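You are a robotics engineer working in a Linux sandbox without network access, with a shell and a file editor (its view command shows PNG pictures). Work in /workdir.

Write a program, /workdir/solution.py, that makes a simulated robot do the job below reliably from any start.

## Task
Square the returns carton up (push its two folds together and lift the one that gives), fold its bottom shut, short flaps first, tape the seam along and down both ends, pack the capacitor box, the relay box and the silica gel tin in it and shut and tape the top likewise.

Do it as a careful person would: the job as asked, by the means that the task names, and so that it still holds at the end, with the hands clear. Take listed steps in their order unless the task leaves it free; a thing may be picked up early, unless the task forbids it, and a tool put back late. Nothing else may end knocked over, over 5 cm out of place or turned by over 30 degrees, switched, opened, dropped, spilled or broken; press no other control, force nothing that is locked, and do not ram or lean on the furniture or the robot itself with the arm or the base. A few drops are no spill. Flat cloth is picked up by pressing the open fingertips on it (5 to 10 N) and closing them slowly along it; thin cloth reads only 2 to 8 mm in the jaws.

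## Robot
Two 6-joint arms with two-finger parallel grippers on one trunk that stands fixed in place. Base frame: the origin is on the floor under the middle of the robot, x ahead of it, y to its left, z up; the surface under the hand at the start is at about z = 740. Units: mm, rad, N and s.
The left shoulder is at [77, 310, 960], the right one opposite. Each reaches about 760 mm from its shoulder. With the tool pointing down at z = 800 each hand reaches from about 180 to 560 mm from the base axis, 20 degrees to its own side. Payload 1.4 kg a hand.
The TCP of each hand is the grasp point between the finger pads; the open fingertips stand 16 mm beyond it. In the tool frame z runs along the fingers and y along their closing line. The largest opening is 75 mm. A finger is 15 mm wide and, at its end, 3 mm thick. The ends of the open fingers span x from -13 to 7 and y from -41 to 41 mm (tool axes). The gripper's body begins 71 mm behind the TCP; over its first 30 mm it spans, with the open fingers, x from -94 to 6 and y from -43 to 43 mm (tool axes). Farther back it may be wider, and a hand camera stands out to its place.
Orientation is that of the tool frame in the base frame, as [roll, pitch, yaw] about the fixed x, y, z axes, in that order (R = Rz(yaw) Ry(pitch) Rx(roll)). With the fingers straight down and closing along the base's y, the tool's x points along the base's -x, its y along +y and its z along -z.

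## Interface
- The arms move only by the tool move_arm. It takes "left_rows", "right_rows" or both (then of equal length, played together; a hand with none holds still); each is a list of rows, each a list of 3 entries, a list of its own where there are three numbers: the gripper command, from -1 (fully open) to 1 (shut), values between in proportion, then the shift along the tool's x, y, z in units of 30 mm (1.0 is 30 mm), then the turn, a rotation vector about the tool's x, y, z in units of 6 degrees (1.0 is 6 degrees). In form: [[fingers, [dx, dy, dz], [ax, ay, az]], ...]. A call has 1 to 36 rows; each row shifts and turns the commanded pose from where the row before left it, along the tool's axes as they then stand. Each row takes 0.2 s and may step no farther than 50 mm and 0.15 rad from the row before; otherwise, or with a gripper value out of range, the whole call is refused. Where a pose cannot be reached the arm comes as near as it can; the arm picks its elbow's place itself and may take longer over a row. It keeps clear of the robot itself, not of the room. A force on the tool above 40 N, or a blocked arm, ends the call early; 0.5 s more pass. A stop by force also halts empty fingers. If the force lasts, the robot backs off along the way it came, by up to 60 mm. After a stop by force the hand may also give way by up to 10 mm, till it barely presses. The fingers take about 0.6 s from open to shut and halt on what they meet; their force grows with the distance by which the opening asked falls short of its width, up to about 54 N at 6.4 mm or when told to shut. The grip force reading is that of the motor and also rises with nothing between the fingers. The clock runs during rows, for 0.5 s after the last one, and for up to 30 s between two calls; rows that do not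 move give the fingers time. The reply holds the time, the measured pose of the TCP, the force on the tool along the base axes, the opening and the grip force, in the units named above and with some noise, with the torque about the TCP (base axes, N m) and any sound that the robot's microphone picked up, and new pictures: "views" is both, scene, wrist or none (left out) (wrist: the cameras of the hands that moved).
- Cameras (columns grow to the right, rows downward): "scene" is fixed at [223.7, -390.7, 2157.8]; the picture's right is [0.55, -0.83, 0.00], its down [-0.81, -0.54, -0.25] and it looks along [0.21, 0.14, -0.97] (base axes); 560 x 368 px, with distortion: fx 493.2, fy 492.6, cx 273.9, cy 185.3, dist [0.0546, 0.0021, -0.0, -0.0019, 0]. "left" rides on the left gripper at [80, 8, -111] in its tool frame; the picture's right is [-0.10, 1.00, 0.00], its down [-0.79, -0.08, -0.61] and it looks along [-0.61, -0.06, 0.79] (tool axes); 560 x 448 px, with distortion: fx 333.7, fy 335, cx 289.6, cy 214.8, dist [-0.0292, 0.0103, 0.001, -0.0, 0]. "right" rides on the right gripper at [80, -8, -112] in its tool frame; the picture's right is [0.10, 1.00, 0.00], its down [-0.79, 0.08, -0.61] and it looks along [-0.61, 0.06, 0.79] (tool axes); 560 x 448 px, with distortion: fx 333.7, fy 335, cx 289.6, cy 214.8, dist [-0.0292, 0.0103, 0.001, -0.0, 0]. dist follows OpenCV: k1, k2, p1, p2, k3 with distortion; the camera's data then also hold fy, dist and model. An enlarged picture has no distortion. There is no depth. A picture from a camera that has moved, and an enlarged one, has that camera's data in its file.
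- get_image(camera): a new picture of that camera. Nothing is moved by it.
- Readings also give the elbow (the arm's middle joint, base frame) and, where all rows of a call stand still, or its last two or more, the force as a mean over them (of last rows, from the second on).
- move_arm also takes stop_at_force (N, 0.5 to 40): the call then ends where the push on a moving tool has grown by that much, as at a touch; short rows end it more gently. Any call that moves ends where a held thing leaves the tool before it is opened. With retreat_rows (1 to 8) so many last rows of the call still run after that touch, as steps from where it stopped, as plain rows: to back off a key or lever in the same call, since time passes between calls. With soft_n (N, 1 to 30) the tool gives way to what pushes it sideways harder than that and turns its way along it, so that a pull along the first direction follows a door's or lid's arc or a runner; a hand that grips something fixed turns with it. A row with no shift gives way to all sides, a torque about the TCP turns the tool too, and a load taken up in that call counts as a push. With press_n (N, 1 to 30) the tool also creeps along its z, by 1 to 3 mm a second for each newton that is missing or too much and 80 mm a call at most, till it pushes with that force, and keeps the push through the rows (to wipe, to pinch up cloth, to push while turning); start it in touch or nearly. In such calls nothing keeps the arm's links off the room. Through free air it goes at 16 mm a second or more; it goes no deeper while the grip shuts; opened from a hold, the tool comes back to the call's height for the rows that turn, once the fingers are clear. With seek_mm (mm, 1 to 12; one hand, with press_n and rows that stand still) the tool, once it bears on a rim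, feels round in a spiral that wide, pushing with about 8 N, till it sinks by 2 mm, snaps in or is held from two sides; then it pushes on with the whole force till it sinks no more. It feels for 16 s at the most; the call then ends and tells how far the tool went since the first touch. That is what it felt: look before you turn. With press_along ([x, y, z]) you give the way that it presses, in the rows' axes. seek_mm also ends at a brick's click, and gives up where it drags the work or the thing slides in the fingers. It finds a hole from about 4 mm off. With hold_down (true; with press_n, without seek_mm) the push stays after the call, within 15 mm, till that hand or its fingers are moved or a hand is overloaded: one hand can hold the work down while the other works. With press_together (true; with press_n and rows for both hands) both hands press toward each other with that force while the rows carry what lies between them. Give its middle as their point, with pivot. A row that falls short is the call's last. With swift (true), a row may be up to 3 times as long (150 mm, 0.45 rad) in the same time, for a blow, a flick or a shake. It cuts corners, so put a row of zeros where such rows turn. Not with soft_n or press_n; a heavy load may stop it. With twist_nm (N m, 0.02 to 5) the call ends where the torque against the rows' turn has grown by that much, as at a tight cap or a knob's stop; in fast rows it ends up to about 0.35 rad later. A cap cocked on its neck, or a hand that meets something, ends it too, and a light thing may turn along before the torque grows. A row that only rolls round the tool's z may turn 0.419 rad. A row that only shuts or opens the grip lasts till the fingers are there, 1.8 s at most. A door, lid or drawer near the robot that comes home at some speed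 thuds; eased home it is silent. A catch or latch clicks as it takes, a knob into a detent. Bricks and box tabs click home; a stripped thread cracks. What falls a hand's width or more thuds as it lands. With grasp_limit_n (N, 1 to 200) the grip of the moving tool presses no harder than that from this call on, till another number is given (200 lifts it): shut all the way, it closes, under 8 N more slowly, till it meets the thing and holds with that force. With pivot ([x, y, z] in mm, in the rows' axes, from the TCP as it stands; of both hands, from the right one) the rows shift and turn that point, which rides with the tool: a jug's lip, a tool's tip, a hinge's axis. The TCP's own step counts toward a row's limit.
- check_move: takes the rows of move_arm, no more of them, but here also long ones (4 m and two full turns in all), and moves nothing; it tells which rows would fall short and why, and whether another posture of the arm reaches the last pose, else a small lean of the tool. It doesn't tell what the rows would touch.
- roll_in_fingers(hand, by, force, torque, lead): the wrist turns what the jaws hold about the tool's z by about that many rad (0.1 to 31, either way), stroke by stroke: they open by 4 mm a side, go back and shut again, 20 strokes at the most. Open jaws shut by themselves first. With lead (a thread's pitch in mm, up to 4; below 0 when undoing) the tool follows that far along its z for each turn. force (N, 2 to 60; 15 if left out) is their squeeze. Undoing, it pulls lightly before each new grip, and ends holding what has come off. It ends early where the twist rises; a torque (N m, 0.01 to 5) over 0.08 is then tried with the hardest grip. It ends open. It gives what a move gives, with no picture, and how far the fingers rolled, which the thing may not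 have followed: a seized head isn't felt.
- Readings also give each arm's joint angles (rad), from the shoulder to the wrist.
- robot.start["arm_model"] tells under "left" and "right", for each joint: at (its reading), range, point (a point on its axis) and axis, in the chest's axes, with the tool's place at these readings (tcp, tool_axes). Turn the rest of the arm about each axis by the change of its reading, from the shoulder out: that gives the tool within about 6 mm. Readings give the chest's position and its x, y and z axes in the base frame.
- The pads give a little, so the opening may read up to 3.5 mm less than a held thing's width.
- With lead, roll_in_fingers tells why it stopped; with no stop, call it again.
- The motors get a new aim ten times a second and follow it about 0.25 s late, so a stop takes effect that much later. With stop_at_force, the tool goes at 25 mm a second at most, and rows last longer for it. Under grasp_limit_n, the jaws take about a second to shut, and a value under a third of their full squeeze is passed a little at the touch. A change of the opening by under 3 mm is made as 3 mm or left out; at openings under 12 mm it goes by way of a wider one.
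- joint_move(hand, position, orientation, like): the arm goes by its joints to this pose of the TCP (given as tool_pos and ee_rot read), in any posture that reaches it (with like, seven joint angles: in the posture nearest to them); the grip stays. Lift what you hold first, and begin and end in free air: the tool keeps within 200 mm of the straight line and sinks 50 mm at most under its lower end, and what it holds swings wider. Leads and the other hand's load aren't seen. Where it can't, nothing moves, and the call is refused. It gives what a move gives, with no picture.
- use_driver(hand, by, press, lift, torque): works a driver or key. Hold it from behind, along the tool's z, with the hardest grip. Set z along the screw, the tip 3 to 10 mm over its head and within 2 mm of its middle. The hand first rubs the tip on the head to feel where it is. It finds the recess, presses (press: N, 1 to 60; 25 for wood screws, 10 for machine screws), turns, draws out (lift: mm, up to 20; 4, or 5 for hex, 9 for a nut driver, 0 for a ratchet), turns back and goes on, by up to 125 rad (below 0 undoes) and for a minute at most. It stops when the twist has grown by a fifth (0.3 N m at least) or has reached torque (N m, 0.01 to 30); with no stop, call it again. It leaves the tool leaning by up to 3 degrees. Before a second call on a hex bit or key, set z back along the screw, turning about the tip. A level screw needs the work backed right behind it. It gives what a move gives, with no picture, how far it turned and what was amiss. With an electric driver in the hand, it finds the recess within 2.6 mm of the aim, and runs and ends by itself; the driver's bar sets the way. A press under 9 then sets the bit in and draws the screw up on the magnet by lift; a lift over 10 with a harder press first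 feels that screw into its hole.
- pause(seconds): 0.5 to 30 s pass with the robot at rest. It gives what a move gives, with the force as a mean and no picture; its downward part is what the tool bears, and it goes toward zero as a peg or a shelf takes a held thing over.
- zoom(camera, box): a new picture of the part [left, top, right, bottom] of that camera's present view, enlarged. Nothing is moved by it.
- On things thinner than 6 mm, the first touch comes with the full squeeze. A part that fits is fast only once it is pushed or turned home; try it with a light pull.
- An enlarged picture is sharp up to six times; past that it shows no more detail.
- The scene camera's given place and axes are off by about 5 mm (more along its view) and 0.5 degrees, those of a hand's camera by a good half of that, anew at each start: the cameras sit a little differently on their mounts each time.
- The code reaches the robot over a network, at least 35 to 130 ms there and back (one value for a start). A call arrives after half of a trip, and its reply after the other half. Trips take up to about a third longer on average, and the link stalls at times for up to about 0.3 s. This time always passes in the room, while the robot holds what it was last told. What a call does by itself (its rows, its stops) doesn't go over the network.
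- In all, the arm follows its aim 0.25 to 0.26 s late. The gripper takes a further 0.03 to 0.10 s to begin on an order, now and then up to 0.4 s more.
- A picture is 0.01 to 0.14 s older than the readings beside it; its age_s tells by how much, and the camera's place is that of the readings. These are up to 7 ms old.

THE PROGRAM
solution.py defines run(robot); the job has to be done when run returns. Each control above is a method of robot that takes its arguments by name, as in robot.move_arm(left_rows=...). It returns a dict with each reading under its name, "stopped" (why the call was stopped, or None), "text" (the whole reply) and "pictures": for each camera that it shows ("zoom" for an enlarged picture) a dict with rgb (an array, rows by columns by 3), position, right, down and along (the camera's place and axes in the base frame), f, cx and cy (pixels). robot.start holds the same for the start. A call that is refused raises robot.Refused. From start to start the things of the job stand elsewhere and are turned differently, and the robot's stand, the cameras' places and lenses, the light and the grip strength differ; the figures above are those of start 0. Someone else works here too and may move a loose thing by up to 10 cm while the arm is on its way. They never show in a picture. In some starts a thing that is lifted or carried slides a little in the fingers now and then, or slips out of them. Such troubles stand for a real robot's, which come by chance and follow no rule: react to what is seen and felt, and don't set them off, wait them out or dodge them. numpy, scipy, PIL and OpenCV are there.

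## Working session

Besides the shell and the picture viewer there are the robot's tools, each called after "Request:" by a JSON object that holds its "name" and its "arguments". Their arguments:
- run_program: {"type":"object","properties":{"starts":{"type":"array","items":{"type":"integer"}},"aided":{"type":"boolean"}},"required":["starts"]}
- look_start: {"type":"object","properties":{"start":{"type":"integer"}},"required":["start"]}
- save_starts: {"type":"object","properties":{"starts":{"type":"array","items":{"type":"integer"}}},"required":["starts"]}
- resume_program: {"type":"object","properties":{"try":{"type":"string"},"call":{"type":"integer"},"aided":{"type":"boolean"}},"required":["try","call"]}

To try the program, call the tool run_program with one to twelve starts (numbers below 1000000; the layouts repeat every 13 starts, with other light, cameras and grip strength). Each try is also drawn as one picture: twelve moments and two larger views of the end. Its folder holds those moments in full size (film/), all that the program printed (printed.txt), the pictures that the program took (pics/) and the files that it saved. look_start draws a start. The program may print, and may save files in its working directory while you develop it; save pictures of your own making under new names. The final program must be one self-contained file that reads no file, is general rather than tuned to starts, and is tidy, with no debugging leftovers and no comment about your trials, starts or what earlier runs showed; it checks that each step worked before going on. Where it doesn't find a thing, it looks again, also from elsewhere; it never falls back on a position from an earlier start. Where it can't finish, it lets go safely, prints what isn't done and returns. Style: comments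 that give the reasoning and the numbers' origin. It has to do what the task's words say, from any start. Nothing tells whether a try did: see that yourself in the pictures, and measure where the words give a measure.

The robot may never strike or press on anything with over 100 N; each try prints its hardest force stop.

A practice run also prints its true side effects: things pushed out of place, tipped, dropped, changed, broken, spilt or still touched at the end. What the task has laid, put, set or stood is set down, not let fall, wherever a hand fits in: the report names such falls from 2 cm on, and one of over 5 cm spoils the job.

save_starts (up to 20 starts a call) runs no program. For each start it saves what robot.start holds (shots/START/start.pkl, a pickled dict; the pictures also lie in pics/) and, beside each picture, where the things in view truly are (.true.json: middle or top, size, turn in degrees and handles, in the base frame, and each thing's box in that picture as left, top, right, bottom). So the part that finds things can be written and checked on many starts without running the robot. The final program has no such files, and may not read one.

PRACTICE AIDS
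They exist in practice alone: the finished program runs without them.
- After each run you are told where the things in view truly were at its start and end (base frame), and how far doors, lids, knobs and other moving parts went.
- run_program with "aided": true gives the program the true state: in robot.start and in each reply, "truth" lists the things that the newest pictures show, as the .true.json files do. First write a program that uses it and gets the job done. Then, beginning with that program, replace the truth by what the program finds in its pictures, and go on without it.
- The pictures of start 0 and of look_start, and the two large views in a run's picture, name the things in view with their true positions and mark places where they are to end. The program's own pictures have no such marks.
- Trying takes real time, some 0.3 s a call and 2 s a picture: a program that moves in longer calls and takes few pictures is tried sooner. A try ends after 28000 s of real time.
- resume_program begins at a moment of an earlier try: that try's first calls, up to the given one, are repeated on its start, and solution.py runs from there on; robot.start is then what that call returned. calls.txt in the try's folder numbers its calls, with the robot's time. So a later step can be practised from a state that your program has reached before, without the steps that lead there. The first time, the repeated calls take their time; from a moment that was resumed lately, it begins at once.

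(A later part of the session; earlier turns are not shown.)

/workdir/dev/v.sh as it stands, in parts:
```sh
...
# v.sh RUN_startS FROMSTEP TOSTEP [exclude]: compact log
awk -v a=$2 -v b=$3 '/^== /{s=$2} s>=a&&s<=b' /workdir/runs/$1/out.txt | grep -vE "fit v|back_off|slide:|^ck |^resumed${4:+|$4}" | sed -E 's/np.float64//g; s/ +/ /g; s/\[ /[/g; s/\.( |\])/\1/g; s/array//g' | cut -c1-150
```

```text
start 162: the program ran to its end; ended at 1431 s after 710 calls; force stops 0; side effects: none; picture: runs/119_start162/film.png
truly, at the start (base frame, mm): returns carton middle [491.0, -7.0, 742.0], turned -85.0 degrees; capacitor box middle [599.0, 328.0, 769.0], turned -21.0 degrees; returns carton inside top [446.0, -10.0, 828.0], turned -85.0 degrees; relay box middle [494.0, 263.0, 766.0], turned -79.0 degrees; silica gel tin middle [611.0, 191.0, 769.0], turned -178.0 degrees; returns carton back bottom flap middle [412.0, -184.0, 752.0], turned to 0.0 degrees (shut 90.0, open 0.0); returns carton front bottom flap middle [397.0, -15.0, 742.0], turned to 0.0 degrees (shut 90.0, open 0.0); returns carton left bottom flap middle [398.0, 21.0, 749.0], turned to 0.0 degrees (shut 90.0, open 0.0); returns carton back wall middle [505.0, -176.0, 752.0], turned to 178.0 degrees (shut 90.0, open 0.0); returns carton left wall middle [488.0, 28.0, 749.0], turned to 2.0 degrees (shut 90.0, open 0.0); returns carton back top flap middle [599.0, -168.0, 752.0], turned to 0.0 degrees (shut 90.0, open 0.0); returns carton front top flap middle [584.0, 1.0, 742.0], turned to 0.0 degrees (shut 90.0, open 0.0); returns carton left top flap middle [578.0, 36.0, 749.0], turned to 0.0 degrees (shut 90.0, open 0.0); returns board middle [492.0, 263.0, 744.0], turned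 -79.0 degrees
truly, at the end (base frame, mm): returns carton middle [527.0, -119.0, 792.0], turned -49.0 degrees; red tape gun middle [500.0, -471.0, 769.0], turned -11.0 degrees; returns carton right top flap middle [515.0, -236.0, 839.0], turned to 90.0 degrees (shut 90.0, open 0.0); returns carton back top flap middle [431.0, -207.0, 843.0], turned to 90.2 degrees (shut 90.0, open 0.0); returns carton back wall middle [398.0, -235.0, 792.0], turned to 90.6 degrees (shut 90.0, open 0.0); returns carton right wall middle [543.0, -268.0, 792.0], turned to 89.4 degrees (shut 90.0, open 0.0); returns board middle [492.0, 263.0, 744.0], turned -79.0 degrees; returns carton front top flap middle [495.0, -148.0, 843.0], turned to 90.3 degrees (shut 90.0, open 0.0); returns carton back bottom flap middle [431.0, -207.0, 742.0], turned to 90.0 degrees (shut 90.0, open 0.0); returns carton left top flap middle [411.0, -118.0, 839.0], turned to 90.0 degrees (shut 90.0, open 0.0); returns carton left wall middle [382.0, -86.0, 792.0], turned to 89.4 degrees (shut 90.0, open 0.0); returns carton front bottom flap middle [495.0, -148.0, 742.0], turned to 90.0 degrees (shut 90.0, open 0.0); returns carton left bottom flap middle [411.0, -118.0, 745.0], turned to 89.7 degrees (shut 90.0, open 0.0)
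truly, parts that move: returns carton back bottom flap turns from 90 (shut) to 0 (open) degrees: 0 at the start, -10.9 to 90.3 on the way, 90 at the end; returns carton front bottom flap turns from 90 (shut) to 0 (open) degrees: 0 at the start, -8.4 to 90.3 on the way, 90 at the end; returns carton left bottom flap turns from 90 (shut) to 0 (open) degrees: 0 at the start, -18.3 to 125.3 on the way, 89.7 at the end; returns carton back wall turns from 90 (shut) to 0 (open) degrees: 178 at the start, 49.1 to 178 on the way, 90.6 at the end; returns carton left wall turns from 90 (shut) to 0 (open) degrees: 2 at the start, 2 to 130.9 on the way, 89.4 at the end; returns carton back top flap turns from 90 (shut) to 0 (open) degrees: 0 at the start, -1 to 90.3 on the way, 90.2 at the end; returns carton front top flap turns from 90 (shut) to 0 (open) degrees: 0 at the start, -13.3 to 90.3 on the way, 90.3 at the end; returns carton left top flap turns from 90 (shut) to 0 (open) degrees: 0 at the start, 0 to 114.8 on the way, 90 at the end

start 163: the program ran to its end; ended at 1370 s after 692 calls; force stops 0; side effects: none; picture: runs/119_start163/film.png
truly, at the start (base frame, mm): returns carton middle [315.0, -110.0, 742.0], turned -92.0 degrees; capacitor box middle [507.0, 168.0, 769.0], turned -67.0 degrees; returns carton inside top [271.0, -108.0, 828.0], turned -92.0 degrees; relay box middle [387.0, 141.0, 766.0], turned -81.0 degrees; silica gel tin middle [274.0, 119.0, 771.0], turned 143.0 degrees; returns carton left wall middle [317.0, -74.0, 749.0], turned to 2.0 degrees (shut 90.0, open 0.0); returns carton front bottom flap middle [222.0, -106.0, 742.0], turned to 0.0 degrees (shut 90.0, open 0.0); returns carton left bottom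 flap middle [227.0, -71.0, 749.0], turned to 0.0 degrees (shut 90.0, open 0.0); returns carton front top flap middle [409.0, -113.0, 742.0], turned to 0.0 degrees (shut 90.0, open 0.0); returns carton left top flap middle [406.0, -78.0, 749.0], turned to 0.0 degrees (shut 90.0, open 0.0); returns carton back wall middle [309.0, -279.0, 752.0], turned to 178.0 degrees (shut 90.0, open 0.0); returns carton back bottom flap middle [215.0, -276.0, 752.0], turned to 0.0 degrees (shut 90.0, open 0.0); returns board middle [385.0, 141.0, 744.0], turned -81.0 degrees; returns carton back top flap middle [403.0, -283.0, 752.0], turned to 0.0 degrees (shut 90.0, open 0.0)
truly, at the end (base frame, mm): returns carton middle [522.0, -122.0, 792.0], turned -53.0 degrees; returns carton left wall middle [380.0, -78.0, 792.0], turned to 88.9 degrees (shut 90.0, open 0.0); returns carton left top flap middle [407.0, -112.0, 839.0], turned to 90.0 degrees (shut 90.0, open 0.0); returns board middle [385.0, 141.0, 744.0], turned -81.0 degrees; returns carton left bottom flap middle [407.0, -112.0, 745.0], turned to 89.7 degrees (shut 90.0, open 0.0); returns carton front top flap middle [487.0, -148.0, 843.0], turned to 90.3 degrees (shut 90.0, open 0.0); returns carton back top flap middle [419.0, -203.0, 843.0], turned to 90.2 degrees (shut 90.0, open 0.0); returns carton front bottom flap middle [487.0, -148.0, 742.0], turned to 90.0 degrees (shut 90.0, open 0.0); returns carton back bottom flap middle [419.0, -203.0, 742.0], turned to 90.0 degrees (shut 90.0, open 0.0); returns carton back wall middle [385.0, -229.0, 792.0], turned to 91.1 degrees (shut 90.0, open 0.0); red tape gun middle [362.0, -610.0, 769.0], turned -8.0 degrees; returns carton right top flap middle [500.0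, -239.0, 839.0], turned to 90.0 degrees (shut 90.0, open 0.0); returns carton right wall middle [526.0, -273.0, 792.0], turned to 88.9 degrees (shut 90.0, open 0.0)
truly, parts that move: returns carton left wall turns from 90 (shut) to 0 (open) degrees: 2 at the start, 2 to 130 on the way, 88.9 at the end; returns carton front bottom flap turns from 90 (shut) to 0 (open) degrees: 0 at the start, -9.8 to 90.3 on the way, 90 at the end; returns carton left bottom flap turns from 90 (shut) to 0 (open) degrees: 0 at the start, -18.5 to 122.2 on the way, 89.7 at the end; returns carton front top flap turns from 90 (shut) to 0 (open) degrees: 0 at the start, -15.7 to 90.3 on the way, 90.3 at the end; returns carton left top flap turns from 90 (shut) to 0 (open) degrees: 0 at the start, 0 to 110.8 on the way, 90 at the end; returns carton back wall turns from 90 (shut) to 0 (open) degrees: 178 at the start, 50 to 178 on the way, 91.1 at the end; returns carton back bottom flap turns from 90 (shut) to 0 (open) degrees: 0 at the start, -9.9 to 90.3 on the way, 90 at the end; returns carton back top flap turns from 90 (shut) to 0 (open) degrees: 0 at the start, -1.6 to 90.3 on the way, 90.2 at the end

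start 164: the program ran to its end; ended at 1322 s after 670 calls; force stops 0; side effects: none; picture: runs/119_start164/film.png
truly, at the start (base frame, mm): returns carton middle [435.0, -225.0, 742.0], turned -92.0 degrees; capacitor box middle [573.0, 7.0, 769.0], turned 3.0 degrees; returns carton inside top [390.0, -223.0, 828.0], turned -92.0 degrees; relay box middle [480.0, 104.0, 766.0], turned -108.0 degrees; silica gel tin middle [401.0, 76.0, 771.0], turned 65.0 degrees; returns carton front bottom flap middle [341.0, -221.0, 742.0], turned to 0.0 degrees (shut 90.0, open 0.0); returns carton back bottom flap middle [335.0, -391.0, 752.0], turned to 0.0 degrees (shut 90.0, open 0.0); returns carton left bottom flap middle [346.0, -186.0, 749.0], turned to 0.0 degrees (shut 90.0, open 0.0); returns carton back wall middle [428.0, -394.0, 752.0], turned to 178.0 degrees (shut 90.0, open 0.0); returns carton left wall middle [436.0, -189.0, 749.0], turned to 2.0 degrees (shut 90.0, open 0.0); returns carton front top flap middle [528.0, -228.0, 742.0], turned to 0.0 degrees (shut 90.0, open 0.0); returns carton back top flap middle [522.0, -398.0, 752.0], turned to 0.0 degrees (shut 90.0, open 0.0); returns carton left top flap middle [526.0, -193.0, 749.0], turned to 0.0 degrees (shut 90.0, open 0.0); returns board middle [478.0, 105.0, 744.0], turned -108.0 degrees; red tape gun middle [469.0, -650.0, 769.0], turned 8.0 degrees
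truly, at the end (base frame, mm): returns carton middle [528.0, -127.0, 792.0], turned -50.0 degrees; returns carton left wall middle [383.0, -90.0, 792.0], turned to 89.9 degrees (shut 90.0, open 0.0); returns carton left top flap middle [411.0, -123.0, 839.0], turned to 89.9 degrees (shut 90.0, open 0.0); returns carton left bottom flap middle [411.0, -123.0, 745.0], turned to 89.7 degrees (shut 90.0, open 0.0); returns carton back top flap middle [428.0, -211.0, 843.0], turned to 90.2 degrees (shut 90.0, open 0.0); returns carton front top flap middle [495.0, -154.0, 843.0], turned to 90.1 degrees (shut 90.0, open 0.0); red tape gun middle [466.0, -650.0, 769.0], turned 8.0 degrees; returns board middle [478.0, 105.0, 744.0], turned -108.0 degrees; returns carton back wall middle [395.0, -239.0, 792.0], turned to 90.1 degrees (shut 90.0, open 0.0); returns carton back bottom flap middle [428.0, -211.0, 742.0], turned to 90.0 degrees (shut 90.0, open 0.0); returns carton front bottom flap middle [495.0, -154.0, 742.0], turned to 90.0 degrees (shut 90.0, open 0.0); returns carton right top flap middle [512.0, -243.0, 839.0], turned to 89.9 degrees (shut 90.0, open 0.0); returns carton right wall middle [540.0, -276.0, 792.0], turned to 89.9 degrees (shut 90.0, open 0.0)
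truly, parts that move: returns carton front bottom flap turns from 90 (shut) to 0 (open) degrees: 0 at the start, -10.1 to 90.3 on the way, 90 at the end; returns carton back bottom flap turns from 90 (shut) to 0 (open) degrees: 0 at the start, -9 to 90.3 on the way, 90 at the end; returns carton left bottom flap turns from 90 (shut) to 0 (open) degrees: 0 at the start, -19.1 to 118.5 on the way, 89.7 at the end; returns carton back wall turns from 90 (shut) to 0 (open) degrees: 178 at the start, 48.4 to 178 on the way, 90.1 at the end; returns carton left wall turns from 90 (shut) to 0 (open) degrees: 2 at the start, 2 to 131.6 on the way, 89.9 at the end; returns carton front top flap turns from 90 (shut) to 0 (open) degrees: 0 at the start, -19.3 to 90.3 on the way, 90.1 at the end; returns carton back top flap turns from 90 (shut) to 0 (open) degrees: 0 at the start, -1.5 to 90.3 on the way, 90.2 at the end; returns carton left top flap turns from 90 (shut) to 0 (open) degrees: 0 at the start, -0.3 to 106.9 on the way, 89.9 at the end

start 165: the program ran to its end; ended at 1414 s after 726 calls; force stops 0; side effects: none; picture: runs/119_start165/film.png
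truly, at the start (base frame, mm): returns carton middle [453.0, -290.0, 742.0], turned -6.0 degrees; capacitor box middle [602.0, 11.0, 768.0], turned -33.0 degrees; returns carton inside top [448.0, -335.0, 828.0], turned -6.0 degrees; relay box middle [466.0, 74.0, 766.0], turned -95.0 degrees; silica gel tin middle [348.0, 63.0, 771.0], turned 110.0 degrees; returns carton left bottom flap middle [409.0, -376.0, 749.0], turned to 0.0 degrees (shut 90.0, open 0.0); returns carton left wall middle [418.0, -287.0, 749.0], turned to 2.0 degrees (shut 90.0, open 0.0); returns carton front bottom flap middle [444.0, -384.0, 742.0], turned to 0.0 degrees (shut 90.0, open 0.0); returns carton left top flap middle [427.0, -197.0, 749.0], turned to 0.0 degrees (shut 90.0, open 0.0); returns carton front top flap middle [462.0, -197.0, 742.0], turned to 0.0 degrees (shut 90.0, open 0.0); returns carton back bottom flap middle [613.0, -400.0, 752.0], turned to 0.0 degrees (shut 90.0, open 0.0); returns carton back wall middle [622.0, -307.0, 752.0], turned to 178.0 degrees (shut 90.0, open 0.0); returns board middle [464.0, 74.0, 744.0], turned -95.0 degrees; returns carton back top flap middle [631.0, -214.0, 752.0], turned to 0.0 degrees (shut 90.0, open 0.0); red tape gun middle [504.0, -667.0, 769.0], turned 16.0 degrees
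truly, at the end (base frame, mm): returns carton middle [508.0, -124.0, 792.0], turned -54.0 degrees; returns carton left wall middle [367.0, -79.0, 792.0], turned to 88.8 degrees (shut 90.0, open 0.0); returns carton left top flap middle [393.0, -113.0, 839.0], turned to 90.0 degrees (shut 90.0, open 0.0); returns carton left bottom flap middle [393.0, -113.0, 745.0], turned to 89.7 degrees (shut 90.0, open 0.0); returns board middle [464.0, 74.0, 744.0], turned -95.0 degrees; returns carton front top flap middle [473.0, -150.0, 843.0], turned to 90.3 degrees (shut 90.0, open 0.0); returns carton back top flap middle [405.0, -204.0, 843.0], turned to 90.2 degrees (shut 90.0, open 0.0); returns carton front bottom flap middle [473.0, -150.0, 742.0], turned to 90.0 degrees (shut 90.0, open 0.0); returns carton back bottom flap middle [405.0, -204.0, 742.0], turned to 90.0 degrees (shut 90.0, open 0.0); returns carton back wall middle [370.0, -230.0, 792.0], turned to 91.1 degrees (shut 90.0, open 0.0); red tape gun middle [506.0, -673.0, 769.0], turned 18.0 degrees; returns carton right top flap middle [485.0, -241.0, 839.0], turned to 90.0 degrees (shut 90.0, open 0.0); returns carton right wall middle [512.0, -275.0, 792.0], turned to 88.9 degrees (shut 90.0, open 0.0)
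truly, parts that move: returns carton left bottom flap turns from 90 (shut) to 0 (open) degrees: 0 at the start, -19.2 to 121.7 on the way, 89.7 at the end; returns carton left wall turns from 90 (shut) to 0 (open) degrees: 2 at the start, 2 to 129.9 on the way, 88.8 at the end; returns carton front bottom flap turns from 90 (shut) to 0 (open) degrees: 0 at the start, -11.1 to 90.3 on the way, 90 at the end; returns carton left top flap turns from 90 (shut) to 0 (open) degrees: 0 at the start, 0 to 114 on the way, 90 at the end; returns carton front top flap turns from 90 (shut) to 0 (open) degrees: 0 at the start, -20.2 to 90.3 on the way, 90.3 at the end; returns carton back bottom flap turns from 90 (shut) to 0 (open) degrees: 0 at the start, -10.8 to 90.3 on the way, 90 at the end; returns carton back wall turns from 90 (shut) to 0 (open) degrees: 178 at the start, 50.1 to 178 on the way, 91.1 at the end; returns carton back top flap turns from 90 (shut) to 0 (open) degrees: 0 at the start, -5.1 to 90.3 on the way, 90.2 at the end

start 166: the program ran to its end; ended at 1409 s after 724 calls; force stops 0; side effects: none; picture: runs/119_start166/film.png
truly, at the start (base frame, mm): returns carton middle [425.0, -95.0, 742.0], turned -68.0 degrees; capacitor box middle [579.0, 131.0, 769.0], turned 138.0 degrees; returns carton inside top [383.0, -112.0, 828.0], turned -68.0 degrees; relay box middle [448.0, 200.0, 766.0], turned -92.0 degrees; silica gel tin middle [369.0, 128.0, 771.0], turned -112.0 degrees; returns carton left bottom flap middle [328.0, -96.0, 749.0], turned to 0.0 degrees (shut 90.0, open 0.0); returns carton front bottom flap middle [337.0, -130.0, 742.0], turned to 0.0 degrees (shut 90.0, open 0.0); returns carton left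 wall middle [412.0, -63.0, 749.0], turned to 2.0 degrees (shut 90.0, open 0.0); returns carton back bottom flap middle [400.0, -288.0, 752.0], turned to 0.0 degrees (shut 90.0, open 0.0); returns carton back wall middle [487.0, -253.0, 752.0], turned to 178.0 degrees (shut 90.0, open 0.0); returns carton left top flap middle [495.0, -30.0, 749.0], turned to 0.0 degrees (shut 90.0, open 0.0); returns carton front top flap middle [512.0, -61.0, 742.0], turned to 0.0 degrees (shut 90.0, open 0.0); returns carton back top flap middle [574.0, -219.0, 752.0], turned to 0.0 degrees (shut 90.0, open 0.0); returns board middle [446.0, 200.0, 744.0], turned -92.0 degrees
truly, at the end (base frame, mm): returns carton middle [509.0, -127.0, 792.0], turned -53.0 degrees; returns carton left wall middle [367.0, -84.0, 792.0], turned to 88.8 degrees (shut 90.0, open 0.0); returns carton left top flap middle [394.0, -118.0, 839.0], turned to 90.0 degrees (shut 90.0, open 0.0); returns carton left bottom flap middle [394.0, -118.0, 745.0], turned to 89.7 degrees (shut 90.0, open 0.0); returns carton front top flap middle [474.0, -153.0, 843.0], turned to 90.3 degrees (shut 90.0, open 0.0); returns carton back top flap middle [407.0, -208.0, 843.0], turned to 90.2 degrees (shut 90.0, open 0.0); returns carton front bottom flap middle [474.0, -153.0, 742.0], turned to 90.0 degrees (shut 90.0, open 0.0); returns carton back bottom flap middle [407.0, -208.0, 742.0], turned to 90.0 degrees (shut 90.0, open 0.0); returns carton back wall middle [372.0, -235.0, 792.0], turned to 91.2 degrees (shut 90.0, open 0.0); returns board middle [446.0, 200.0, 744.0], turned -92.0 degrees; red tape gun middle [494.0, -531.0, 769.0], turned -14.0 degrees; returns carton right top flap middle [488.0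, -244.0, 839.0], turned to 90.0 degrees (shut 90.0, open 0.0); returns carton right wall middle [514.0, -278.0, 792.0], turned to 88.8 degrees (shut 90.0, open 0.0)
truly, parts that move: returns carton left bottom flap turns from 90 (shut) to 0 (open) degrees: 0 at the start, -18.3 to 123.7 on the way, 89.7 at the end; returns carton front bottom flap turns from 90 (shut) to 0 (open) degrees: 0 at the start, -9 to 90.3 on the way, 90 at the end; returns carton left wall turns from 90 (shut) to 0 (open) degrees: 2 at the start, 2 to 127.9 on the way, 88.8 at the end; returns carton back bottom flap turns from 90 (shut) to 0 (open) degrees: 0 at the start, -9.9 to 90.3 on the way, 90 at the end; returns carton back wall turns from 90 (shut) to 0 (open) degrees: 178 at the start, 52.1 to 178 on the way, 91.2 at the end; returns carton left top flap turns from 90 (shut) to 0 (open) degrees: 0 at the start, 0 to 113 on the way, 90 at the end; returns carton front top flap turns from 90 (shut) to 0 (open) degrees: 0 at the start, -15.2 to 90.3 on the way, 90.3 at the end; returns carton back top flap turns from 90 (shut) to 0 (open) degrees: 0 at the start, -1.6 to 90.3 on the way, 90.2 at the end

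start 167: the program ran to its end; ended at 1530 s after 796 calls; force stops 0; side effects: none; picture: runs/119_start167/film.png
truly, at the start (base frame, mm): capacitor box middle [646.0, 77.0, 769.0], turned -45.0 degrees; returns carton inside top [475.0, -140.0, 828.0], turned -90.0 degrees; relay box middle [532.0, 140.0, 766.0], turned -90.0 degrees; silica gel tin middle [417.0, 123.0, 771.0], turned 75.0 degrees; returns carton front bottom flap middle [426.0, -140.0, 742.0], turned to 0.0 degrees (shut 90.0, open 0.0); returns board middle [530.0, 140.0, 744.0], turned -90.0 degrees; returns carton left bottom flap middle [430.0, -105.0, 749.0], turned to 0.0 degrees (shut 90.0, open 0.0); returns carton back bottom flap middle [426.0, -310.0, 752.0], turned to 0.0 degrees (shut 90.0, open 0.0); returns carton left wall middle [520.0, -105.0, 749.0], turned to 2.0 degrees (shut 90.0, open 0.0); returns carton back wall middle [520.0, -310.0, 752.0], turned to 178.0 degrees (shut 90.0, open 0.0); returns carton left top flap middle [610.0, -105.0, 749.0], turned to 0.0 degrees (shut 90.0, open 0.0); returns carton front top flap middle [614.0, -140.0, 742.0], turned to 0.0 degrees (shut 90.0, open 0.0); returns carton back top flap middle [614.0, -310.0, 752.0], turned to 0.0 degrees (shut 90.0, open 0.0)
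truly, at the end (base frame, mm): returns carton middle [528.0, -122.0, 792.0], turned -56.0 degrees; returns carton left wall middle [388.0, -70.0, 792.0], turned to 89.4 degrees (shut 90.0, open 0.0); returns carton left top flap middle [413.0, -106.0, 839.0], turned to 90.0 degrees (shut 90.0, open 0.0); returns carton left bottom flap middle [413.0, -106.0, 745.0], turned to 89.7 degrees (shut 90.0, open 0.0); returns carton front top flap middle [493.0, -146.0, 843.0], turned to 90.3 degrees (shut 90.0, open 0.0); returns board middle [530.0, 140.0, 744.0], turned -90.0 degrees; returns carton back top flap middle [421.0, -196.0, 843.0], turned to 90.2 degrees (shut 90.0, open 0.0); returns carton front bottom flap middle [493.0, -146.0, 742.0], turned to 90.0 degrees (shut 90.0, open 0.0); returns carton back bottom flap middle [421.0, -196.0, 742.0], turned to 90.0 degrees (shut 90.0, open 0.0); returns carton back wall middle [386.0, -220.0, 792.0], turned to 90.6 degrees (shut 90.0, open 0.0); red tape gun middle [530.0, -585.0, 769.0], turned 0.0 degrees; returns carton right top flap middle [501.0, -236.0, 839.0], turned to 90.0 degrees (shut 90.0, open 0.0); returns carton right wall middle [526.0, -272.0, 792.0], turned to 89.4 degrees (shut 90.0, open 0.0)
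truly, parts that move: returns carton front bottom flap turns from 90 (shut) to 0 (open) degrees: 0 at the start, -9.2 to 90.3 on the way, 90 at the end; returns carton left bottom flap turns from 90 (shut) to 0 (open) degrees: 0 at the start, -19.8 to 127.5 on the way, 89.7 at the end; returns carton back bottom flap turns from 90 (shut) to 0 (open) degrees: 0 at the start, -9.7 to 90.3 on the way, 90 at the end; returns carton left wall turns from 90 (shut) to 0 (open) degrees: 2 at the start, 2 to 128.7 on the way, 89.4 at the end; returns carton back wall turns from 90 (shut) to 0 (open) degrees: 178 at the start, 51.3 to 178 on the way, 90.6 at the end; returns carton left top flap turns from 90 (shut) to 0 (open) degrees: 0 at the start, 0 to 118.3 on the way, 90 at the end; returns carton front top flap turns from 90 (shut) to 0 (open) degrees: 0 at the start, -14.3 to 90.3 on the way, 90.3 at the end; returns carton back top flap turns from 90 (shut) to 0 (open) degrees: 0 at the start, -2.2 to 90.3 on the way, 90.2 at the end

start 168: the program ran to its end; ended at 1366 s after 707 calls; force stops 0; side effects: none; picture: runs/119_start168/film.png
truly, at the start (base frame, mm): returns carton middle [480.0, -142.0, 742.0], turned -91.0 degrees; capacitor box middle [714.0, 235.0, 765.0], turned -141.0 degrees; returns carton inside top [435.0, -142.0, 828.0], turned -91.0 degrees; relay box middle [562.0, 145.0, 766.0], turned -66.0 degrees; silica gel tin middle [528.0, 26.0, 768.0], turned 131.0 degrees; returns carton left bottom flap middle [390.0, -106.0, 749.0], turned to 0.0 degrees (shut 90.0, open 0.0); returns carton front bottom flap middle [386.0, -141.0, 742.0], turned to 0.0 degrees (shut 90.0, open 0.0); returns carton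 left wall middle [480.0, -107.0, 749.0], turned to 2.0 degrees (shut 90.0, open 0.0); returns carton back bottom flap middle [384.0, -311.0, 752.0], turned to 0.0 degrees (shut 90.0, open 0.0); returns carton back wall middle [478.0, -312.0, 752.0], turned to 178.0 degrees (shut 90.0, open 0.0); returns carton left top flap middle [570.0, -108.0, 749.0], turned to 0.0 degrees (shut 90.0, open 0.0); returns carton front top flap middle [573.0, -143.0, 742.0], turned to 0.0 degrees (shut 90.0, open 0.0); returns carton back top flap middle [571.0, -313.0, 752.0], turned to 0.0 degrees (shut 90.0, open 0.0); returns board middle [560.0, 144.0, 744.0], turned -66.0 degrees
truly, at the end (base frame, mm): returns carton middle [536.0, -117.0, 792.0], turned -51.0 degrees; returns carton left top flap middle [419.0, -111.0, 839.0], turned to 90.0 degrees (shut 90.0, open 0.0); returns carton left wall middle [392.0, -78.0, 792.0], turned to 89.5 degrees (shut 90.0, open 0.0); returns carton left bottom flap middle [419.0, -111.0, 745.0], turned to 89.7 degrees (shut 90.0, open 0.0); returns carton back top flap middle [435.0, -201.0, 843.0], turned to 90.2 degrees (shut 90.0, open 0.0); returns carton front top flap middle [502.0, -144.0, 843.0], turned to 90.3 degrees (shut 90.0, open 0.0); returns carton back wall middle [402.0, -228.0, 792.0], turned to 90.5 degrees (shut 90.0, open 0.0); returns carton back bottom flap middle [435.0, -201.0, 742.0], turned to 90.0 degrees (shut 90.0, open 0.0); returns carton front bottom flap middle [502.0, -144.0, 742.0], turned to 90.0 degrees (shut 90.0, open 0.0); returns carton right top flap middle [518.0, -234.0, 839.0], turned to 90.0 degrees (shut 90.0, open 0.0); returns board middle [560.0, 144.0, 744.0], turned -66.0 degrees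; returns carton right wall middle [545.0, -267.0, 792.0], turned to 89.5 degrees (shut 90.0, open 0.0); red tape gun middle [547.0, -580.0, 769.0], turned -5.0 degrees
truly, parts that move: returns carton left bottom flap turns from 90 (shut) to 0 (open) degrees: 0 at the start, -19.9 to 118.2 on the way, 89.7 at the end; returns carton front bottom flap turns from 90 (shut) to 0 (open) degrees: 0 at the start, -8.8 to 90.3 on the way, 90 at the end; returns carton left wall turns from 90 (shut) to 0 (open) degrees: 2 at the start, 2 to 129.4 on the way, 89.5 at the end; returns carton back bottom flap turns from 90 (shut) to 0 (open) degrees: 0 at the start, -10 to 90.3 on the way, 90 at the end; returns carton back wall turns from 90 (shut) to 0 (open) degrees: 178 at the start, 50.6 to 178 on the way, 90.5 at the end; returns carton left top flap turns from 90 (shut) to 0 (open) degrees: 0 at the start, 0 to 111.5 on the way, 90 at the end; returns carton front top flap turns from 90 (shut) to 0 (open) degrees: 0 at the start, -14.8 to 90.3 on the way, 90.3 at the end; returns carton back top flap turns from 90 (shut) to 0 (open) degrees: 0 at the start, -1.3 to 90.3 on the way, 90.2 at the end

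start 169: the program ran to its end; ended at 1322 s after 693 calls; force stops 0; side effects: none; picture: runs/119_start169/film.png
truly, at the start (base frame, mm): capacitor box middle [608.0, 157.0, 769.0], turned 88.0 degrees; returns carton inside top [480.0, -129.0, 828.0], turned -115.0 degrees; relay box middle [476.0, 171.0, 766.0], turned -70.0 degrees; silica gel tin middle [333.0, 102.0, 767.0], turned -41.0 degrees; returns carton back bottom flap middle [364.0, -262.0, 752.0], turned to 0.0 degrees (shut 90.0, open 0.0); returns carton front bottom flap middle [435.0, -108.0, 742.0], turned to 0.0 degrees (shut 90.0, open 0.0); returns carton left bottom flap middle [453.0, -78.0, 749.0], turned to 0.0 degrees (shut 90.0, open 0.0); returns carton back wall middle [449.0, -302.0, 752.0], turned to 178.0 degrees (shut 90.0, open 0.0); returns carton left wall middle [535.0, -116.0, 749.0], turned to 2.0 degrees (shut 90.0, open 0.0); returns carton back top flap middle [534.0, -341.0, 752.0], turned to 0.0 degrees (shut 90.0, open 0.0); returns carton front top flap middle [605.0, -187.0, 742.0], turned to 0.0 degrees (shut 90.0, open 0.0); returns carton left top flap middle [617.0, -154.0, 749.0], turned to 0.0 degrees (shut 90.0, open 0.0); returns board middle [474.0, 170.0, 744.0], turned -70.0 degrees
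truly, at the end (base frame, mm): returns carton middle [524.0, -121.0, 792.0], turned -56.0 degrees; returns carton left wall middle [384.0, -71.0, 792.0], turned to 88.7 degrees (shut 90.0, open 0.0); returns carton left top flap middle [409.0, -106.0, 839.0], turned to 90.0 degrees (shut 90.0, open 0.0); returns carton left bottom flap middle [409.0, -106.0, 745.0], turned to 89.7 degrees (shut 90.0, open 0.0); returns board middle [474.0, 170.0, 744.0], turned -70.0 degrees; returns carton front top flap middle [488.0, -145.0, 843.0], turned to 90.3 degrees (shut 90.0, open 0.0); returns carton back top flap middle [418.0, -197.0, 843.0], turned to 90.2 degrees (shut 90.0, open 0.0); returns carton front bottom flap middle [488.0, -145.0, 742.0], turned to 90.0 degrees (shut 90.0, open 0.0); returns carton back bottom flap middle [418.0, -197.0, 742.0], turned to 90.0 degrees (shut 90.0, open 0.0); returns carton back wall middle [382.0, -222.0, 792.0], turned to 91.3 degrees (shut 90.0, open 0.0); red tape gun middle [475.0, -604.0, 769.0], turned -5.0 degrees; returns carton right top flap middle [496.0, -237.0, 839.0], turned to 90.0 degrees (shut 90.0, open 0.0); returns carton right wall middle [521.0, -272.0, 792.0], turned to 88.7 degrees (shut 90.0, open 0.0)
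truly, parts that move: returns carton back bottom flap turns from 90 (shut) to 0 (open) degrees: 0 at the start, -10.7 to 90.3 on the way, 90 at the end; returns carton front bottom flap turns from 90 (shut) to 0 (open) degrees: 0 at the start, -8.6 to 90.3 on the way, 90 at the end; returns carton left bottom flap turns from 90 (shut) to 0 (open) degrees: 0 at the start, -20.3 to 127.7 on the way, 89.7 at the end; returns carton back wall turns from 90 (shut) to 0 (open) degrees: 178 at the start, 51.3 to 178 on the way, 91.3 at the end; returns carton left wall turns from 90 (shut) to 0 (open) degrees: 2 at the start, 2 to 128.7 on the way, 88.7 at the end; returns carton back top flap turns from 90 (shut) to 0 (open) degrees: 0 at the start, -0.9 to 90.3 on the way, 90.2 at the end; returns carton front top flap turns from 90 (shut) to 0 (open) degrees: 0 at the start, -16.1 to 90.3 on the way, 90.3 at the end; returns carton left top flap turns from 90 (shut) to 0 (open) degrees: 0 at the start, 0 to 115.8 on the way, 90 at the end

start 171: the program ran to its end; ended at 1369 s after 708 calls; force stops 0; side effects: none; picture: runs/119_start171/film.png
truly, at the start (base frame, mm): returns carton middle [487.0, -145.0, 742.0], turned -102.0 degrees; capacitor box middle [422.0, 82.0, 767.0], turned -87.0 degrees; returns carton inside top [443.0, -137.0, 828.0], turned -102.0 degrees; relay box middle [549.0, 168.0, 766.0], turned -68.0 degrees; silica gel tin middle [411.0, 208.0, 770.0], turned -26.0 degrees; returns carton front bottom flap middle [395.0, -127.0, 742.0], turned to 0.0 degrees (shut 90.0, open 0.0); returns carton left bottom flap middle [406.0, -93.0, 749.0], turned to 0.0 degrees (shut 90.0, open 0.0); returns carton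 back bottom flap middle [361.0, -293.0, 752.0], turned to 0.0 degrees (shut 90.0, open 0.0); returns carton left wall middle [494.0, -111.0, 749.0], turned to 2.0 degrees (shut 90.0, open 0.0); returns carton back wall middle [453.0, -312.0, 752.0], turned to 178.0 degrees (shut 90.0, open 0.0); returns carton front top flap middle [579.0, -164.0, 742.0], turned to 0.0 degrees (shut 90.0, open 0.0); returns carton left top flap middle [582.0, -129.0, 749.0], turned to 0.0 degrees (shut 90.0, open 0.0); returns carton back top flap middle [545.0, -331.0, 752.0], turned to 0.0 degrees (shut 90.0, open 0.0); returns board middle [547.0, 168.0, 744.0], turned -68.0 degrees
truly, at the end (base frame, mm): returns carton middle [534.0, -123.0, 792.0], turned -54.0 degrees; returns carton left wall middle [393.0, -77.0, 792.0], turned to 88.8 degrees (shut 90.0, open 0.0); returns carton left top flap middle [419.0, -112.0, 839.0], turned to 90.0 degrees (shut 90.0, open 0.0); returns carton left bottom flap middle [419.0, -112.0, 745.0], turned to 89.7 degrees (shut 90.0, open 0.0); returns carton front top flap middle [499.0, -149.0, 843.0], turned to 90.3 degrees (shut 90.0, open 0.0); returns carton back top flap middle [430.0, -203.0, 843.0], turned to 90.2 degrees (shut 90.0, open 0.0); returns carton front bottom flap middle [499.0, -149.0, 742.0], turned to 90.0 degrees (shut 90.0, open 0.0); returns carton back bottom flap middle [430.0, -203.0, 742.0], turned to 90.0 degrees (shut 90.0, open 0.0); returns carton back wall middle [396.0, -228.0, 792.0], turned to 91.2 degrees (shut 90.0, open 0.0); returns board middle [547.0, 168.0, 744.0], turned -68.0 degrees; red tape gun middle [511.0, -615.0, 769.0], turned 21.0 degrees; returns carton right top flap middle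 [510.0, -240.0, 839.0], turned to 90.0 degrees (shut 90.0, open 0.0); returns carton right wall middle [536.0, -274.0, 792.0], turned to 88.8 degrees (shut 90.0, open 0.0)
truly, parts that move: returns carton front bottom flap turns from 90 (shut) to 0 (open) degrees: 0 at the start, -10.2 to 90.3 on the way, 90 at the end; returns carton left bottom flap turns from 90 (shut) to 0 (open) degrees: 0 at the start, -19.5 to 123.5 on the way, 89.7 at the end; returns carton back bottom flap turns from 90 (shut) to 0 (open) degrees: 0 at the start, -10.7 to 90.3 on the way, 90 at the end; returns carton left wall turns from 90 (shut) to 0 (open) degrees: 2 at the start, 2 to 129.3 on the way, 88.8 at the end; returns carton back wall turns from 90 (shut) to 0 (open) degrees: 178 at the start, 50.7 to 178 on the way, 91.2 at the end; returns carton front top flap turns from 90 (shut) to 0 (open) degrees: 0 at the start, -21.3 to 90.3 on the way, 90.3 at the end; returns carton left top flap turns from 90 (shut) to 0 (open) degrees: 0 at the start, -1.4 to 111.2 on the way, 90 at the end; returns carton back top flap turns from 90 (shut) to 0 (open) degrees: 0 at the start, -2.8 to 90.3 on the way, 90.2 at the end
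```

```bash
cd /workdir; for d in runs/119_start*; do echo "--- $d"; grep -E "Trying|GAVE|FAILED|DONE" $d/out.txt | uniq -c | cut -c1-140; done; grep -vE "^  [a-z_<>]+:[0-9]+|^     @|^   fit" runs/119_start157/out.txt | sed -n '/== 7/,$p' | sed 's/np.float64//g' | cut -c1-200 | head -60
```

```text
--- runs/119_start157
      7 Trying to fold the bottom's near flap: a long flap stands open.
      1 GAVE UP fold the bottom's near flap
--- runs/119_start160
      1 DONE
--- runs/119_start161
      1 Trying to square it up: the carton does not stay square.
      1 DONE
--- runs/119_start162
      1 Trying to pack the silica gel tin: the silica gel tin is not where it was.
      1 DONE
--- runs/119_start163
      1 DONE
--- runs/119_start164
      1 DONE
--- runs/119_start165
      1 DONE
--- runs/119_start166
      1 Trying to square it up: the carton does not stay square.
      1 DONE
--- runs/119_start167
      1 Trying to tape the bottom: an arm was stopped on its way.
      1 Trying to pack the capacitor box: the carton has been moved.
      1 DONE
--- runs/119_start168
      1 Trying to pack the silica gel tin: the silica gel tin is not where it was.
      1 DONE
--- runs/119_start169
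      1 DONE
--- runs/119_start171
      1 DONE
```

```bash
cd /workdir && grep -vE "^     @" runs/119_start157/out.txt | sed -n '/== 2/,$p' | grep -vE "^  [a-z_<>]+:[0-9]+" | sed 's/np.float64//g' | cut -c1-190 | head -90
```

```text
== 2 stand it up call=97 t=191 real=248 cpu=26
   grip take_flaps {'left': (2, 25, -60, -1, -15)}
   fit v014_fit C(484,-179,y12,p0,s65) 0.011
   fit v015_fit C(418,-186,y8,p90,s77) 0.028
  look t=220 C(418,-186,y8,p90,s77)
   T  KBF=4 [ 320 -169  876] y11 t90 mid=[ 406. -180.] LW=71
== 3 square it up call=108 t=220 real=279 cpu=29
   grip take_flaps {'left': (3, 0, -30, -1, -24), 'right': (1, 0, 30, 1, 0)}
   fit v016_fit C(418,-186,y8,p90,s77) 0.018
   T  KBF=4 [ 374 -232  881] y-2 t89 mid=[ 447. -186.] LBF=-17 LW=124
   T  KBF=4 [ 357 -199  878] y11 t90 mid=[ 444. -190.] LBF=-19 LW=85
   fit v017_fit C(453,-186,y5,p90,s87) 0.017
  look t=258 C(453,-186,y5,p90,s87)
   T  KBF=4 [ 355 -189  876] y10 t90 mid=[ 442. -185.] LBF=-6 LW=83
== 4 fold the bottom's short flaps call=122 t=258 real=341 cpu=31
   grip take_flaps {'right': (0, 0, -15, 1, -8)}
   fit v018_fit C(452,-187,y5,p90,s87) 0.016
   T  KBF=-8 [ 370 -188  876] y5 t90 mid=[ 457. -192.] FBF=-8 LBF=-6 LW=82
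   T  [ 367 -188  876] y5 t88 mid=[ 454. -192.] FBF=-5 LBF=-6 LW=82
   fit v019_fit C(469,-197,y2,p90,s87) 0.011
  look t=293 C(469,-197,y2,p90,s87)
   T  [ 370 -187  876] y5 t90 mid=[ 457. -191.] LBF=-6 LW=82
   fit v020_fit C(470,-195,y2,p90,s87) 0.019
   T  [ 375 -189  876] y5 t90 mid=[ 462. -185.] LBF=118 LW=88 RBF=130
   T  [ 374 -189  876] y5 t90 mid=[ 461. -185.] LBF=71 LW=88 RBF=79
   fit v021_fit C(470,-192,y1,p90,s93) 0.018
  look t=337 C(470,-192,y1,p90,s93)
   T  [ 374 -189  876] y5 t90 mid=[ 461. -185.] LBF=71 LW=88 RBF=79
      folded 3 72
      folded 1 73
== 5 fold the bottom's far flap call=147 t=337 real=445 cpu=38
   grip take_flaps {'left': (2, 103, -74, -1)}
   fit v022_fit C(469,-192,y1,p90,s93) 0.015
   T  [ 366 -182  876] y3 t90 mid=[ 453. -181.] LBF=105 LW=88 RBF=106
   T  KBF=46 [ 366 -182  876] y3 t90 mid=[ 453. -181.] LBF=105 LW=88 RBF=106
   T  KBF=46 [ 366 -182  876] y3 t90 mid=[ 453. -181.] LBF=85 LW=88 RBF=89
   T  KBF=67 [ 367 -182  877] y3 t90 mid=[ 454. -181.] LBF=88 LW=88 RBF=89
   T  KBF=68 [ 367 -182  876] y3 t90 mid=[ 454. -181.] LBF=88 LW=88 RBF=89
   T  KBF=90 [ 370 -181  876] y3 t90 mid=[ 457. -179.] LBF=90 LW=88 RBF=90
   T  KBF=52 [ 368 -181  876] y3 t90 mid=[ 455. -179.] LBF=86 LW=88 RBF=89
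   fit v023_fit C(466,-187,y2,p90,s94) 0.015
  look t=402 C(466,-187,y2,p90,s94)
   T  KBF=52 [ 368 -181  876] y3 t90 mid=[ 455. -179.] LBF=86 LW=88 RBF=89
      folded 2 52
== 6 fold the bottom's near flap call=173 t=402 real=537 cpu=44
   grip take_flaps {'left': (0, -103, 74, 1)}
   fit v024_fit C(467,-187,y2,p90,s94) 0.013
   T  KBF=51 [ 364 -185  878] y4 t90 mid=[ 451. -180.] FBF=44 LBF=87 LW=90 RBF=88
   T  KBF=52 [ 376 -188  891] y5 t93 mid=[ 463. -181.] FBF=54 LBF=88 LW=90 RBF=88
   T  KBF=53 [ 382 -186  876] y8 t90 mid=[ 469. -177.] FBF=67 LBF=89 LW=88 RBF=89
   T  KBF=53 [ 391 -182  876] y10 t90 mid=[ 477. -170.] FBF=90 LBF=90 LW=88 RBF=90
   T  KBF=53 [ 391 -182  876] y10 t90 mid=[ 477. -170.] FBF=53 LBF=89 LW=88 RBF=89
   fit v025_fit C(489,-175,y8,p90,s92) 0.009
  look t=452 C(489,-175,y8,p90,s92)
   T  KBF=53 [ 391 -182  876] y10 t90 mid=[ 477. -170.] FBF=53 LBF=89 LW=88 RBF=89
      folded 0 37
Trying to fold the bottom's near flap: a long flap stands open.
   fit v026_fit C(489,-176,y9,p90,s93) 0.020
  look t=463 C(489,-176,y9,p90,s93)
   T  KBF=53 [ 391 -182  876] y10 t90 mid=[ 477. -170.] FBF=53 LBF=89 LW=88 RBF=89
   fit v027_fit G(385,-558,y-13) 0.058
   fit v028_fit G(386,-550,y9) 1.591
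      match_gun G(385,-558,y-13) 1 0.06
      gun G(385,-558,y-13) 1
   fit v029_fit C(489,-176,y9,p90,s92) 0.018
  look t=471 C(489,-176,y9,p90,s92)
   T  KBF=53 [ 391 -182  876] y10 t90 mid=[ 477. -170.] FBF=53 LBF=89 LW=88 RBF=89
      folded 0 41
  shove C(450,-190,y5,p90,s92) -> C(450,-190,y5,p90,s92) [(array([-124.,    0.,  151.]), array([ 0.8,  0. , -0.6])), (array([124.,   0., 151.]), array([-0.7,  0.4, -0.6]))]
   fit v030_fit C(489,-176,y9,p90,s92) 0.016
   fit v031_fit C(448,-184,y7,p90,s92) 0.013
  look t=494 C(448,-184,y7,p90,s92)
   T  KBF=53 [ 352 -189  876] y10 t90 mid=[ 438. -177.] FBF=53 LBF=89 LW=88 RBF=89
   grip take_flaps {'left': (0, -103, 74, 1)}
   fit v032_fit C(448,-184,y7,p90,s92) 0.013
   T  KBF=53 [ 341 -192  877] y10 t90 mid=[ 427. -180.] FBF=48 LBF=89 LW=88 RBF=89
   T  KBF=53 [ 341 -193  877] y10 t90 mid=[ 427. -181.] FBF=68 LBF=89 LW=88 RBF=89
   T  KBF=53 [ 349 -190  876] y12 t90 mid=[ 435. -175.] FBF=71 LBF=89 LW=88 RBF=89
   T  KBF=53 [ 349 -189  876] y15 t90 mid=[ 434. -170.] FBF=90 FTF=-4 LBF=90 LW=88 RBF=90
   T  KBF=53 [ 348 -189  876] y15 t90 mid=[ 433. -170.] FBF=53 LBF=89 LW=88 RBF=89
   fit v033_fit C(442,-176,y10,p90,s93) 0.016
  look t=544 C(442,-176,y10,p90,s93)
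   T  KBF=53 [ 348 -189  876] y15 t90 mid=[ 433. -170.] FBF=53 LBF=89 LW=88 RBF=89
      folded 0 38
Trying to fold the bottom's near flap: a long flap stands open.
   fit v034_fit C(443,-176,y12,p90,s93) 0.018
  look t=555 C(443,-176,y12,p90,s93)
   T  KBF=53 [ 348 -189  876] y15 t90 mid=[ 433. -170.] FBF=53 LBF=89 LW=88 RBF=89
   fit v035_fit G(386,-559,y-14) 0.069
   fit v036_fit G(385,-550,y9) 1.585
```

```bash
cd /workdir && awk '/def fold_short_flaps/,/def turn_over/' src/g_folding.py
```

```text
    def fold_short_flaps(self):
        """A fingertip on each short flap pushes it in beyond square, so that it stays nearly shut.
        Pushing off the middle, toward the sharp corners, squares a skewed carton on the way."""
        if self.carton.flaps == OPEN:
            self.place_for_folding()
            self.flare()
        self.place_for_folding()
        arms, carton = self.arms, self.carton
        # Over the goods there is room for 115 degrees: the flap's edge then comes down to 64 mm.
        farthest = 115 if carton.under == SHUT else 125
        aside = np.clip(0.7 * (90 - carton.skew), -19, 19)

        @functools.cache
        def state(angle):
            return carton.but(skew=np.interp(angle, (0, 25), (carton.skew, 90))).bent(LEFT, angle).bent(RIGHT, angle)

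        def pose(hand, stance, angle, off=3.0):
            heading, tilt, slant = stance
            hinge, half, out, normal = state(angle).flap(LEFT if hand == "left" else RIGHT)
            R = turn(carton.v, -SIDE[hand] * slant * DEG) @ turn(carton.u, tilt * DEG) @ down(carton.yaw - heading * SIDE[hand])
            return tip(hand, R, hinge + 66 * out - off * normal + aside * unit(half))

        def stance(hand, headings, slants, stages):
            other_half = box(carton.at(200 * SIDE[hand], 0, 300), (400, 600, 600), carton.frame)
            return vec(*arms.easiest(hand, itertools.product(headings, (10, 20, 0, 30), slants),
                                     lambda stance: [pose(hand, stance, *stage) for stage in stages],
                                     self.others() + state(farthest).boxes() + [other_half], 1, 12))

        # Squeezed from end to end, the sleeve shears unless the fingertips hold on the flaps, as only
        # their flat sides do. From 55 degrees on the flaps brace it, and the hands turn to fit in it.
        first = {h: stance(h, (0, 15), (30, 40, 20), ((0, 45), (0,), (30,), (55,))) for h in HANDS}
        last = {h: stance(h, (60, 75, 90, 45, 105, 30), (20, 10, 30, 40), ((65, 30), (90,), (farthest,))) for h in HANDS}

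        def poses(angle, off=3.0, turned=1.0):
            return {h: pose(h, first[h] + turned * (last[h] - first[h]), angle, off) for h in HANDS}

        arms.travel(poses(0, 45, 0), self.boxes(), dict(left=1, right=1))
        self.expect(self.still_there(), "the carton has been moved")
        way = [poses(angle, turned=np.interp(angle, (55, 95), (0, 1))) for angle in np.linspace(0, farthest, 14)]
        self.expect(arms.move(*way, step=7), "a short flap is blocked")
        arms.wait(20)
        arms.move(*[poses(angle) for angle in np.linspace(farthest, 65, 5)], poses(65, 30), step=12)
        self.carton = state(75)
        self.read_flaps(LEFT, RIGHT)
        self.expect(min(self.carton.flaps[1::2]) > 45, "a short flap stands open")
        self.carton = self.carton.bent(LEFT, 75).bent(RIGHT, 75)

    def fold_long_flap(self, side):
        """The left hand takes a long flap by its corner, with the fingers along it, and bends it in. For the
        first one, the right hand holds the short flaps down meanwhile, or their edges would block it.
        From 69 degrees on the lower jaw would meet the wall, and a push no longer slides the light carton.
        So the right fingertip takes over and holds the flap flat; let go, it rests at about 50 degrees."""
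        if self.trial:
            self.read_flaps(side)
        if self.carton.flaps[side] > 44:
            return
        self.bring(FOLD_SPOTS)
        arms, carton, s = self.arms, self.carton, 1 if side == FAR else -1
        grip, held = (side, 103 * s, -74 * s, -s), carton.bent(LEFT, 88).bent(RIGHT, 88).bent(side, 69)

        def bend(*angles):
            way = [{"left": carton.bent(side, max(angle, carton.flaps[side])).pinch(*grip)} for angle in angles]
            self.expect(arms.move(*way, step=12), "a long flap is blocked")

        def back_of_fingers(heading, height):
            # Leaning by 39 degrees, the fingers' sloping backs lie level across both flaps.
            R = down(carton.yaw + heading, 39, 0, 180)
            return place("right", R, vec(-53, 0, -25), carton.at(0, -38, carton.top() - 6 + height))

        self.take_flaps({"left": grip})
        if side == FAR and carton.flaps[FAR] < 25:
            swept = [carton.bent(FAR, angle).flap_box(FAR) for angle in (0, 16, 32, 48)]
            heading = arms.easiest("right", range(92, 50, -6), lambda o: [back_of_fingers(o, up) for up in (48, -12)],
                                   self.others() + swept, 1, 15)
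            arms.travel({"right": back_of_fingers(heading, 48)}, self.boxes(), {"right": 1})
            arms.move({"right": back_of_fingers(heading, -12)}, step=7)
            bend(*range(0, 49, 8))
            arms.move({"right": back_of_fingers(heading, 45)}, step=10)
        else:
            bend(*range(0, 49, 8))
        bend(55, 62, 69)
        self.carton = held.bent(side, 27)
        pose = self.fingertip_on("right", held, side, (-25 * s, -5 * s), ((69, 40), (69, 13), (90, 13), (90, 13, 60)), 40)
        arms.travel({"right": pose(69, 40)}, self.others() + held.boxes(), {"right": 1})
        # The fingertip has to bear the flap before the jaws leave it, or they would drag the carton along.
        arms.move({"right": pose(69, 3)}, {"right": pose(74, 1, force=6.5)}, step=5, settle=3)
        self.leave_flaps(held.bent(side, 62), {"left": grip})
        arms.move(*[{"right": pose(angle, 1, force=7)} for angle in (80, 86, 92)], step=4, settle=2)
        arms.wait(12)
        p, R = arms.pose("right")
        arms.move(*[{"right": (p + up * Z + s * out * carton.v, R)} for up, out in ((0, 0), (25, 4), (70, 25))], step=10)
        self.carton = held.bent(side, 52)
        self.read_flaps(side)
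        self.expect(self.carton.flaps[side] > 44 - self.trial, "a long flap stands open")

    def tip_over(self):
        """Lifts the carton between two fingertips, which press its end walls toward the open end.
        Its weight swings that end toward the robot and up. Upside down, it is taken off the middle
        of those walls, so as to fall the right way; it then hangs some 30 degrees short of upright.
        It is set on its lowest edge and rolled down flat."""
        arms, before = self.arms, self.carton
        after = self.free_spot(before.but(pitch=90))
        aside = 18 if before.pitch < 0 else 4
        start, end = (c.middle + c.axes @ vec(aside / np.tan(c.skew * DEG), aside, 34) for c in (before, after))
        end, edge = end - 6 * Z, after.at(0, -89, -6)
        rolling = [edge + turn(after.u, back * DEG) @ (end - edge) for back in np.linspace(14 + 1.8 * aside, 0, 5)]
        clear = 12 + np.linalg.norm((before.outline() - start) @ np.c_[before.v, Z], axis=-1).max()
        first, last = (vec(x, y, TABLE_Z + clear) for x, y, _ in (start, rolling[0]))
        way = [*((first + t * (last - first), t) for t in np.linspace(0, 1, 5)), *((where, 1) for where in rolling)]
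        stages = [(start, 0, 24), (start, 0, 0), *((where, t, 0) for where, t in way[::2]), (end, 1, 0), (end, 1, 28)]

        def frame(t):
            return turn(Z, t * (after.yaw - before.yaw) * DEG) @ before.frame

        def pose(hand, stance, where, t, out, force=0.0):
            heading, slant, by, at_last = stance
            R = frame(t) @ turn(X, (at_last + (1 - t) * by) * DEG) @ turn(Y, -SIDE[hand] * slant * DEG) @ down(90 + heading)
            inward = SIDE[hand] * frame(t)[:, 0]
            return tip(hand, R, where - (124 + out) * inward, force * inward if force else None)

        def room(hand, options, where, t, out):
            boxes = self.others() + (before.boxes() if where is start else [box(where, (248, 400, 400), frame(t))])
            return arms.room(hand, *pose(hand, options.T, where, t, out), boxes, 1)

        # The flat side of a finger holds best on the board, and the more the wrists turn along, the less the tips have to slip.
        options = vec(*itertools.product(range(0, 360, 20), (26, 38, 50), (0, 30, 60, 90), range(-30, 46, 15)))
        headings, slants, turns, _ = options.T
        worth = 0.05 * (np.minimum(turns, 60 - before.pitch) - np.abs(wrap(headings, 180))) - 0.02 * slants
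        stances = {h: options[np.argmax(np.min([room(h, options, *stage) for stage in stages], 0).clip(max=12) + worth)] for h in HANDS}

        def poses(*stage):
            return {h: pose(h, stances[h], *stage) for h in HANDS}

        arms.travel(poses(*stages[0]), self.boxes(), dict(left=1, right=1))
        self.expect(self.still_there(), "the carton has been moved")
        arms.move(poses(start, 0, 4), poses(start, 0, 0, 8), step=6, settle=3)
        self.expect(self.both_bear(dict(left=before.u, right=-before.u), 7), "the fingertips missed the carton")
        arms.move(*[poses(*stage, 0, 8) for stage in way[:5]], step=10, swing=0.07, settle=3)
        arms.move(*[poses(*stage, 0, 8) for stage in way[5:]], step=8, settle=2)
        arms.move(poses(end, 1, 10), poses(*stages[-1]), step=5)
        self.carton = after

    def turn_over(self):
```

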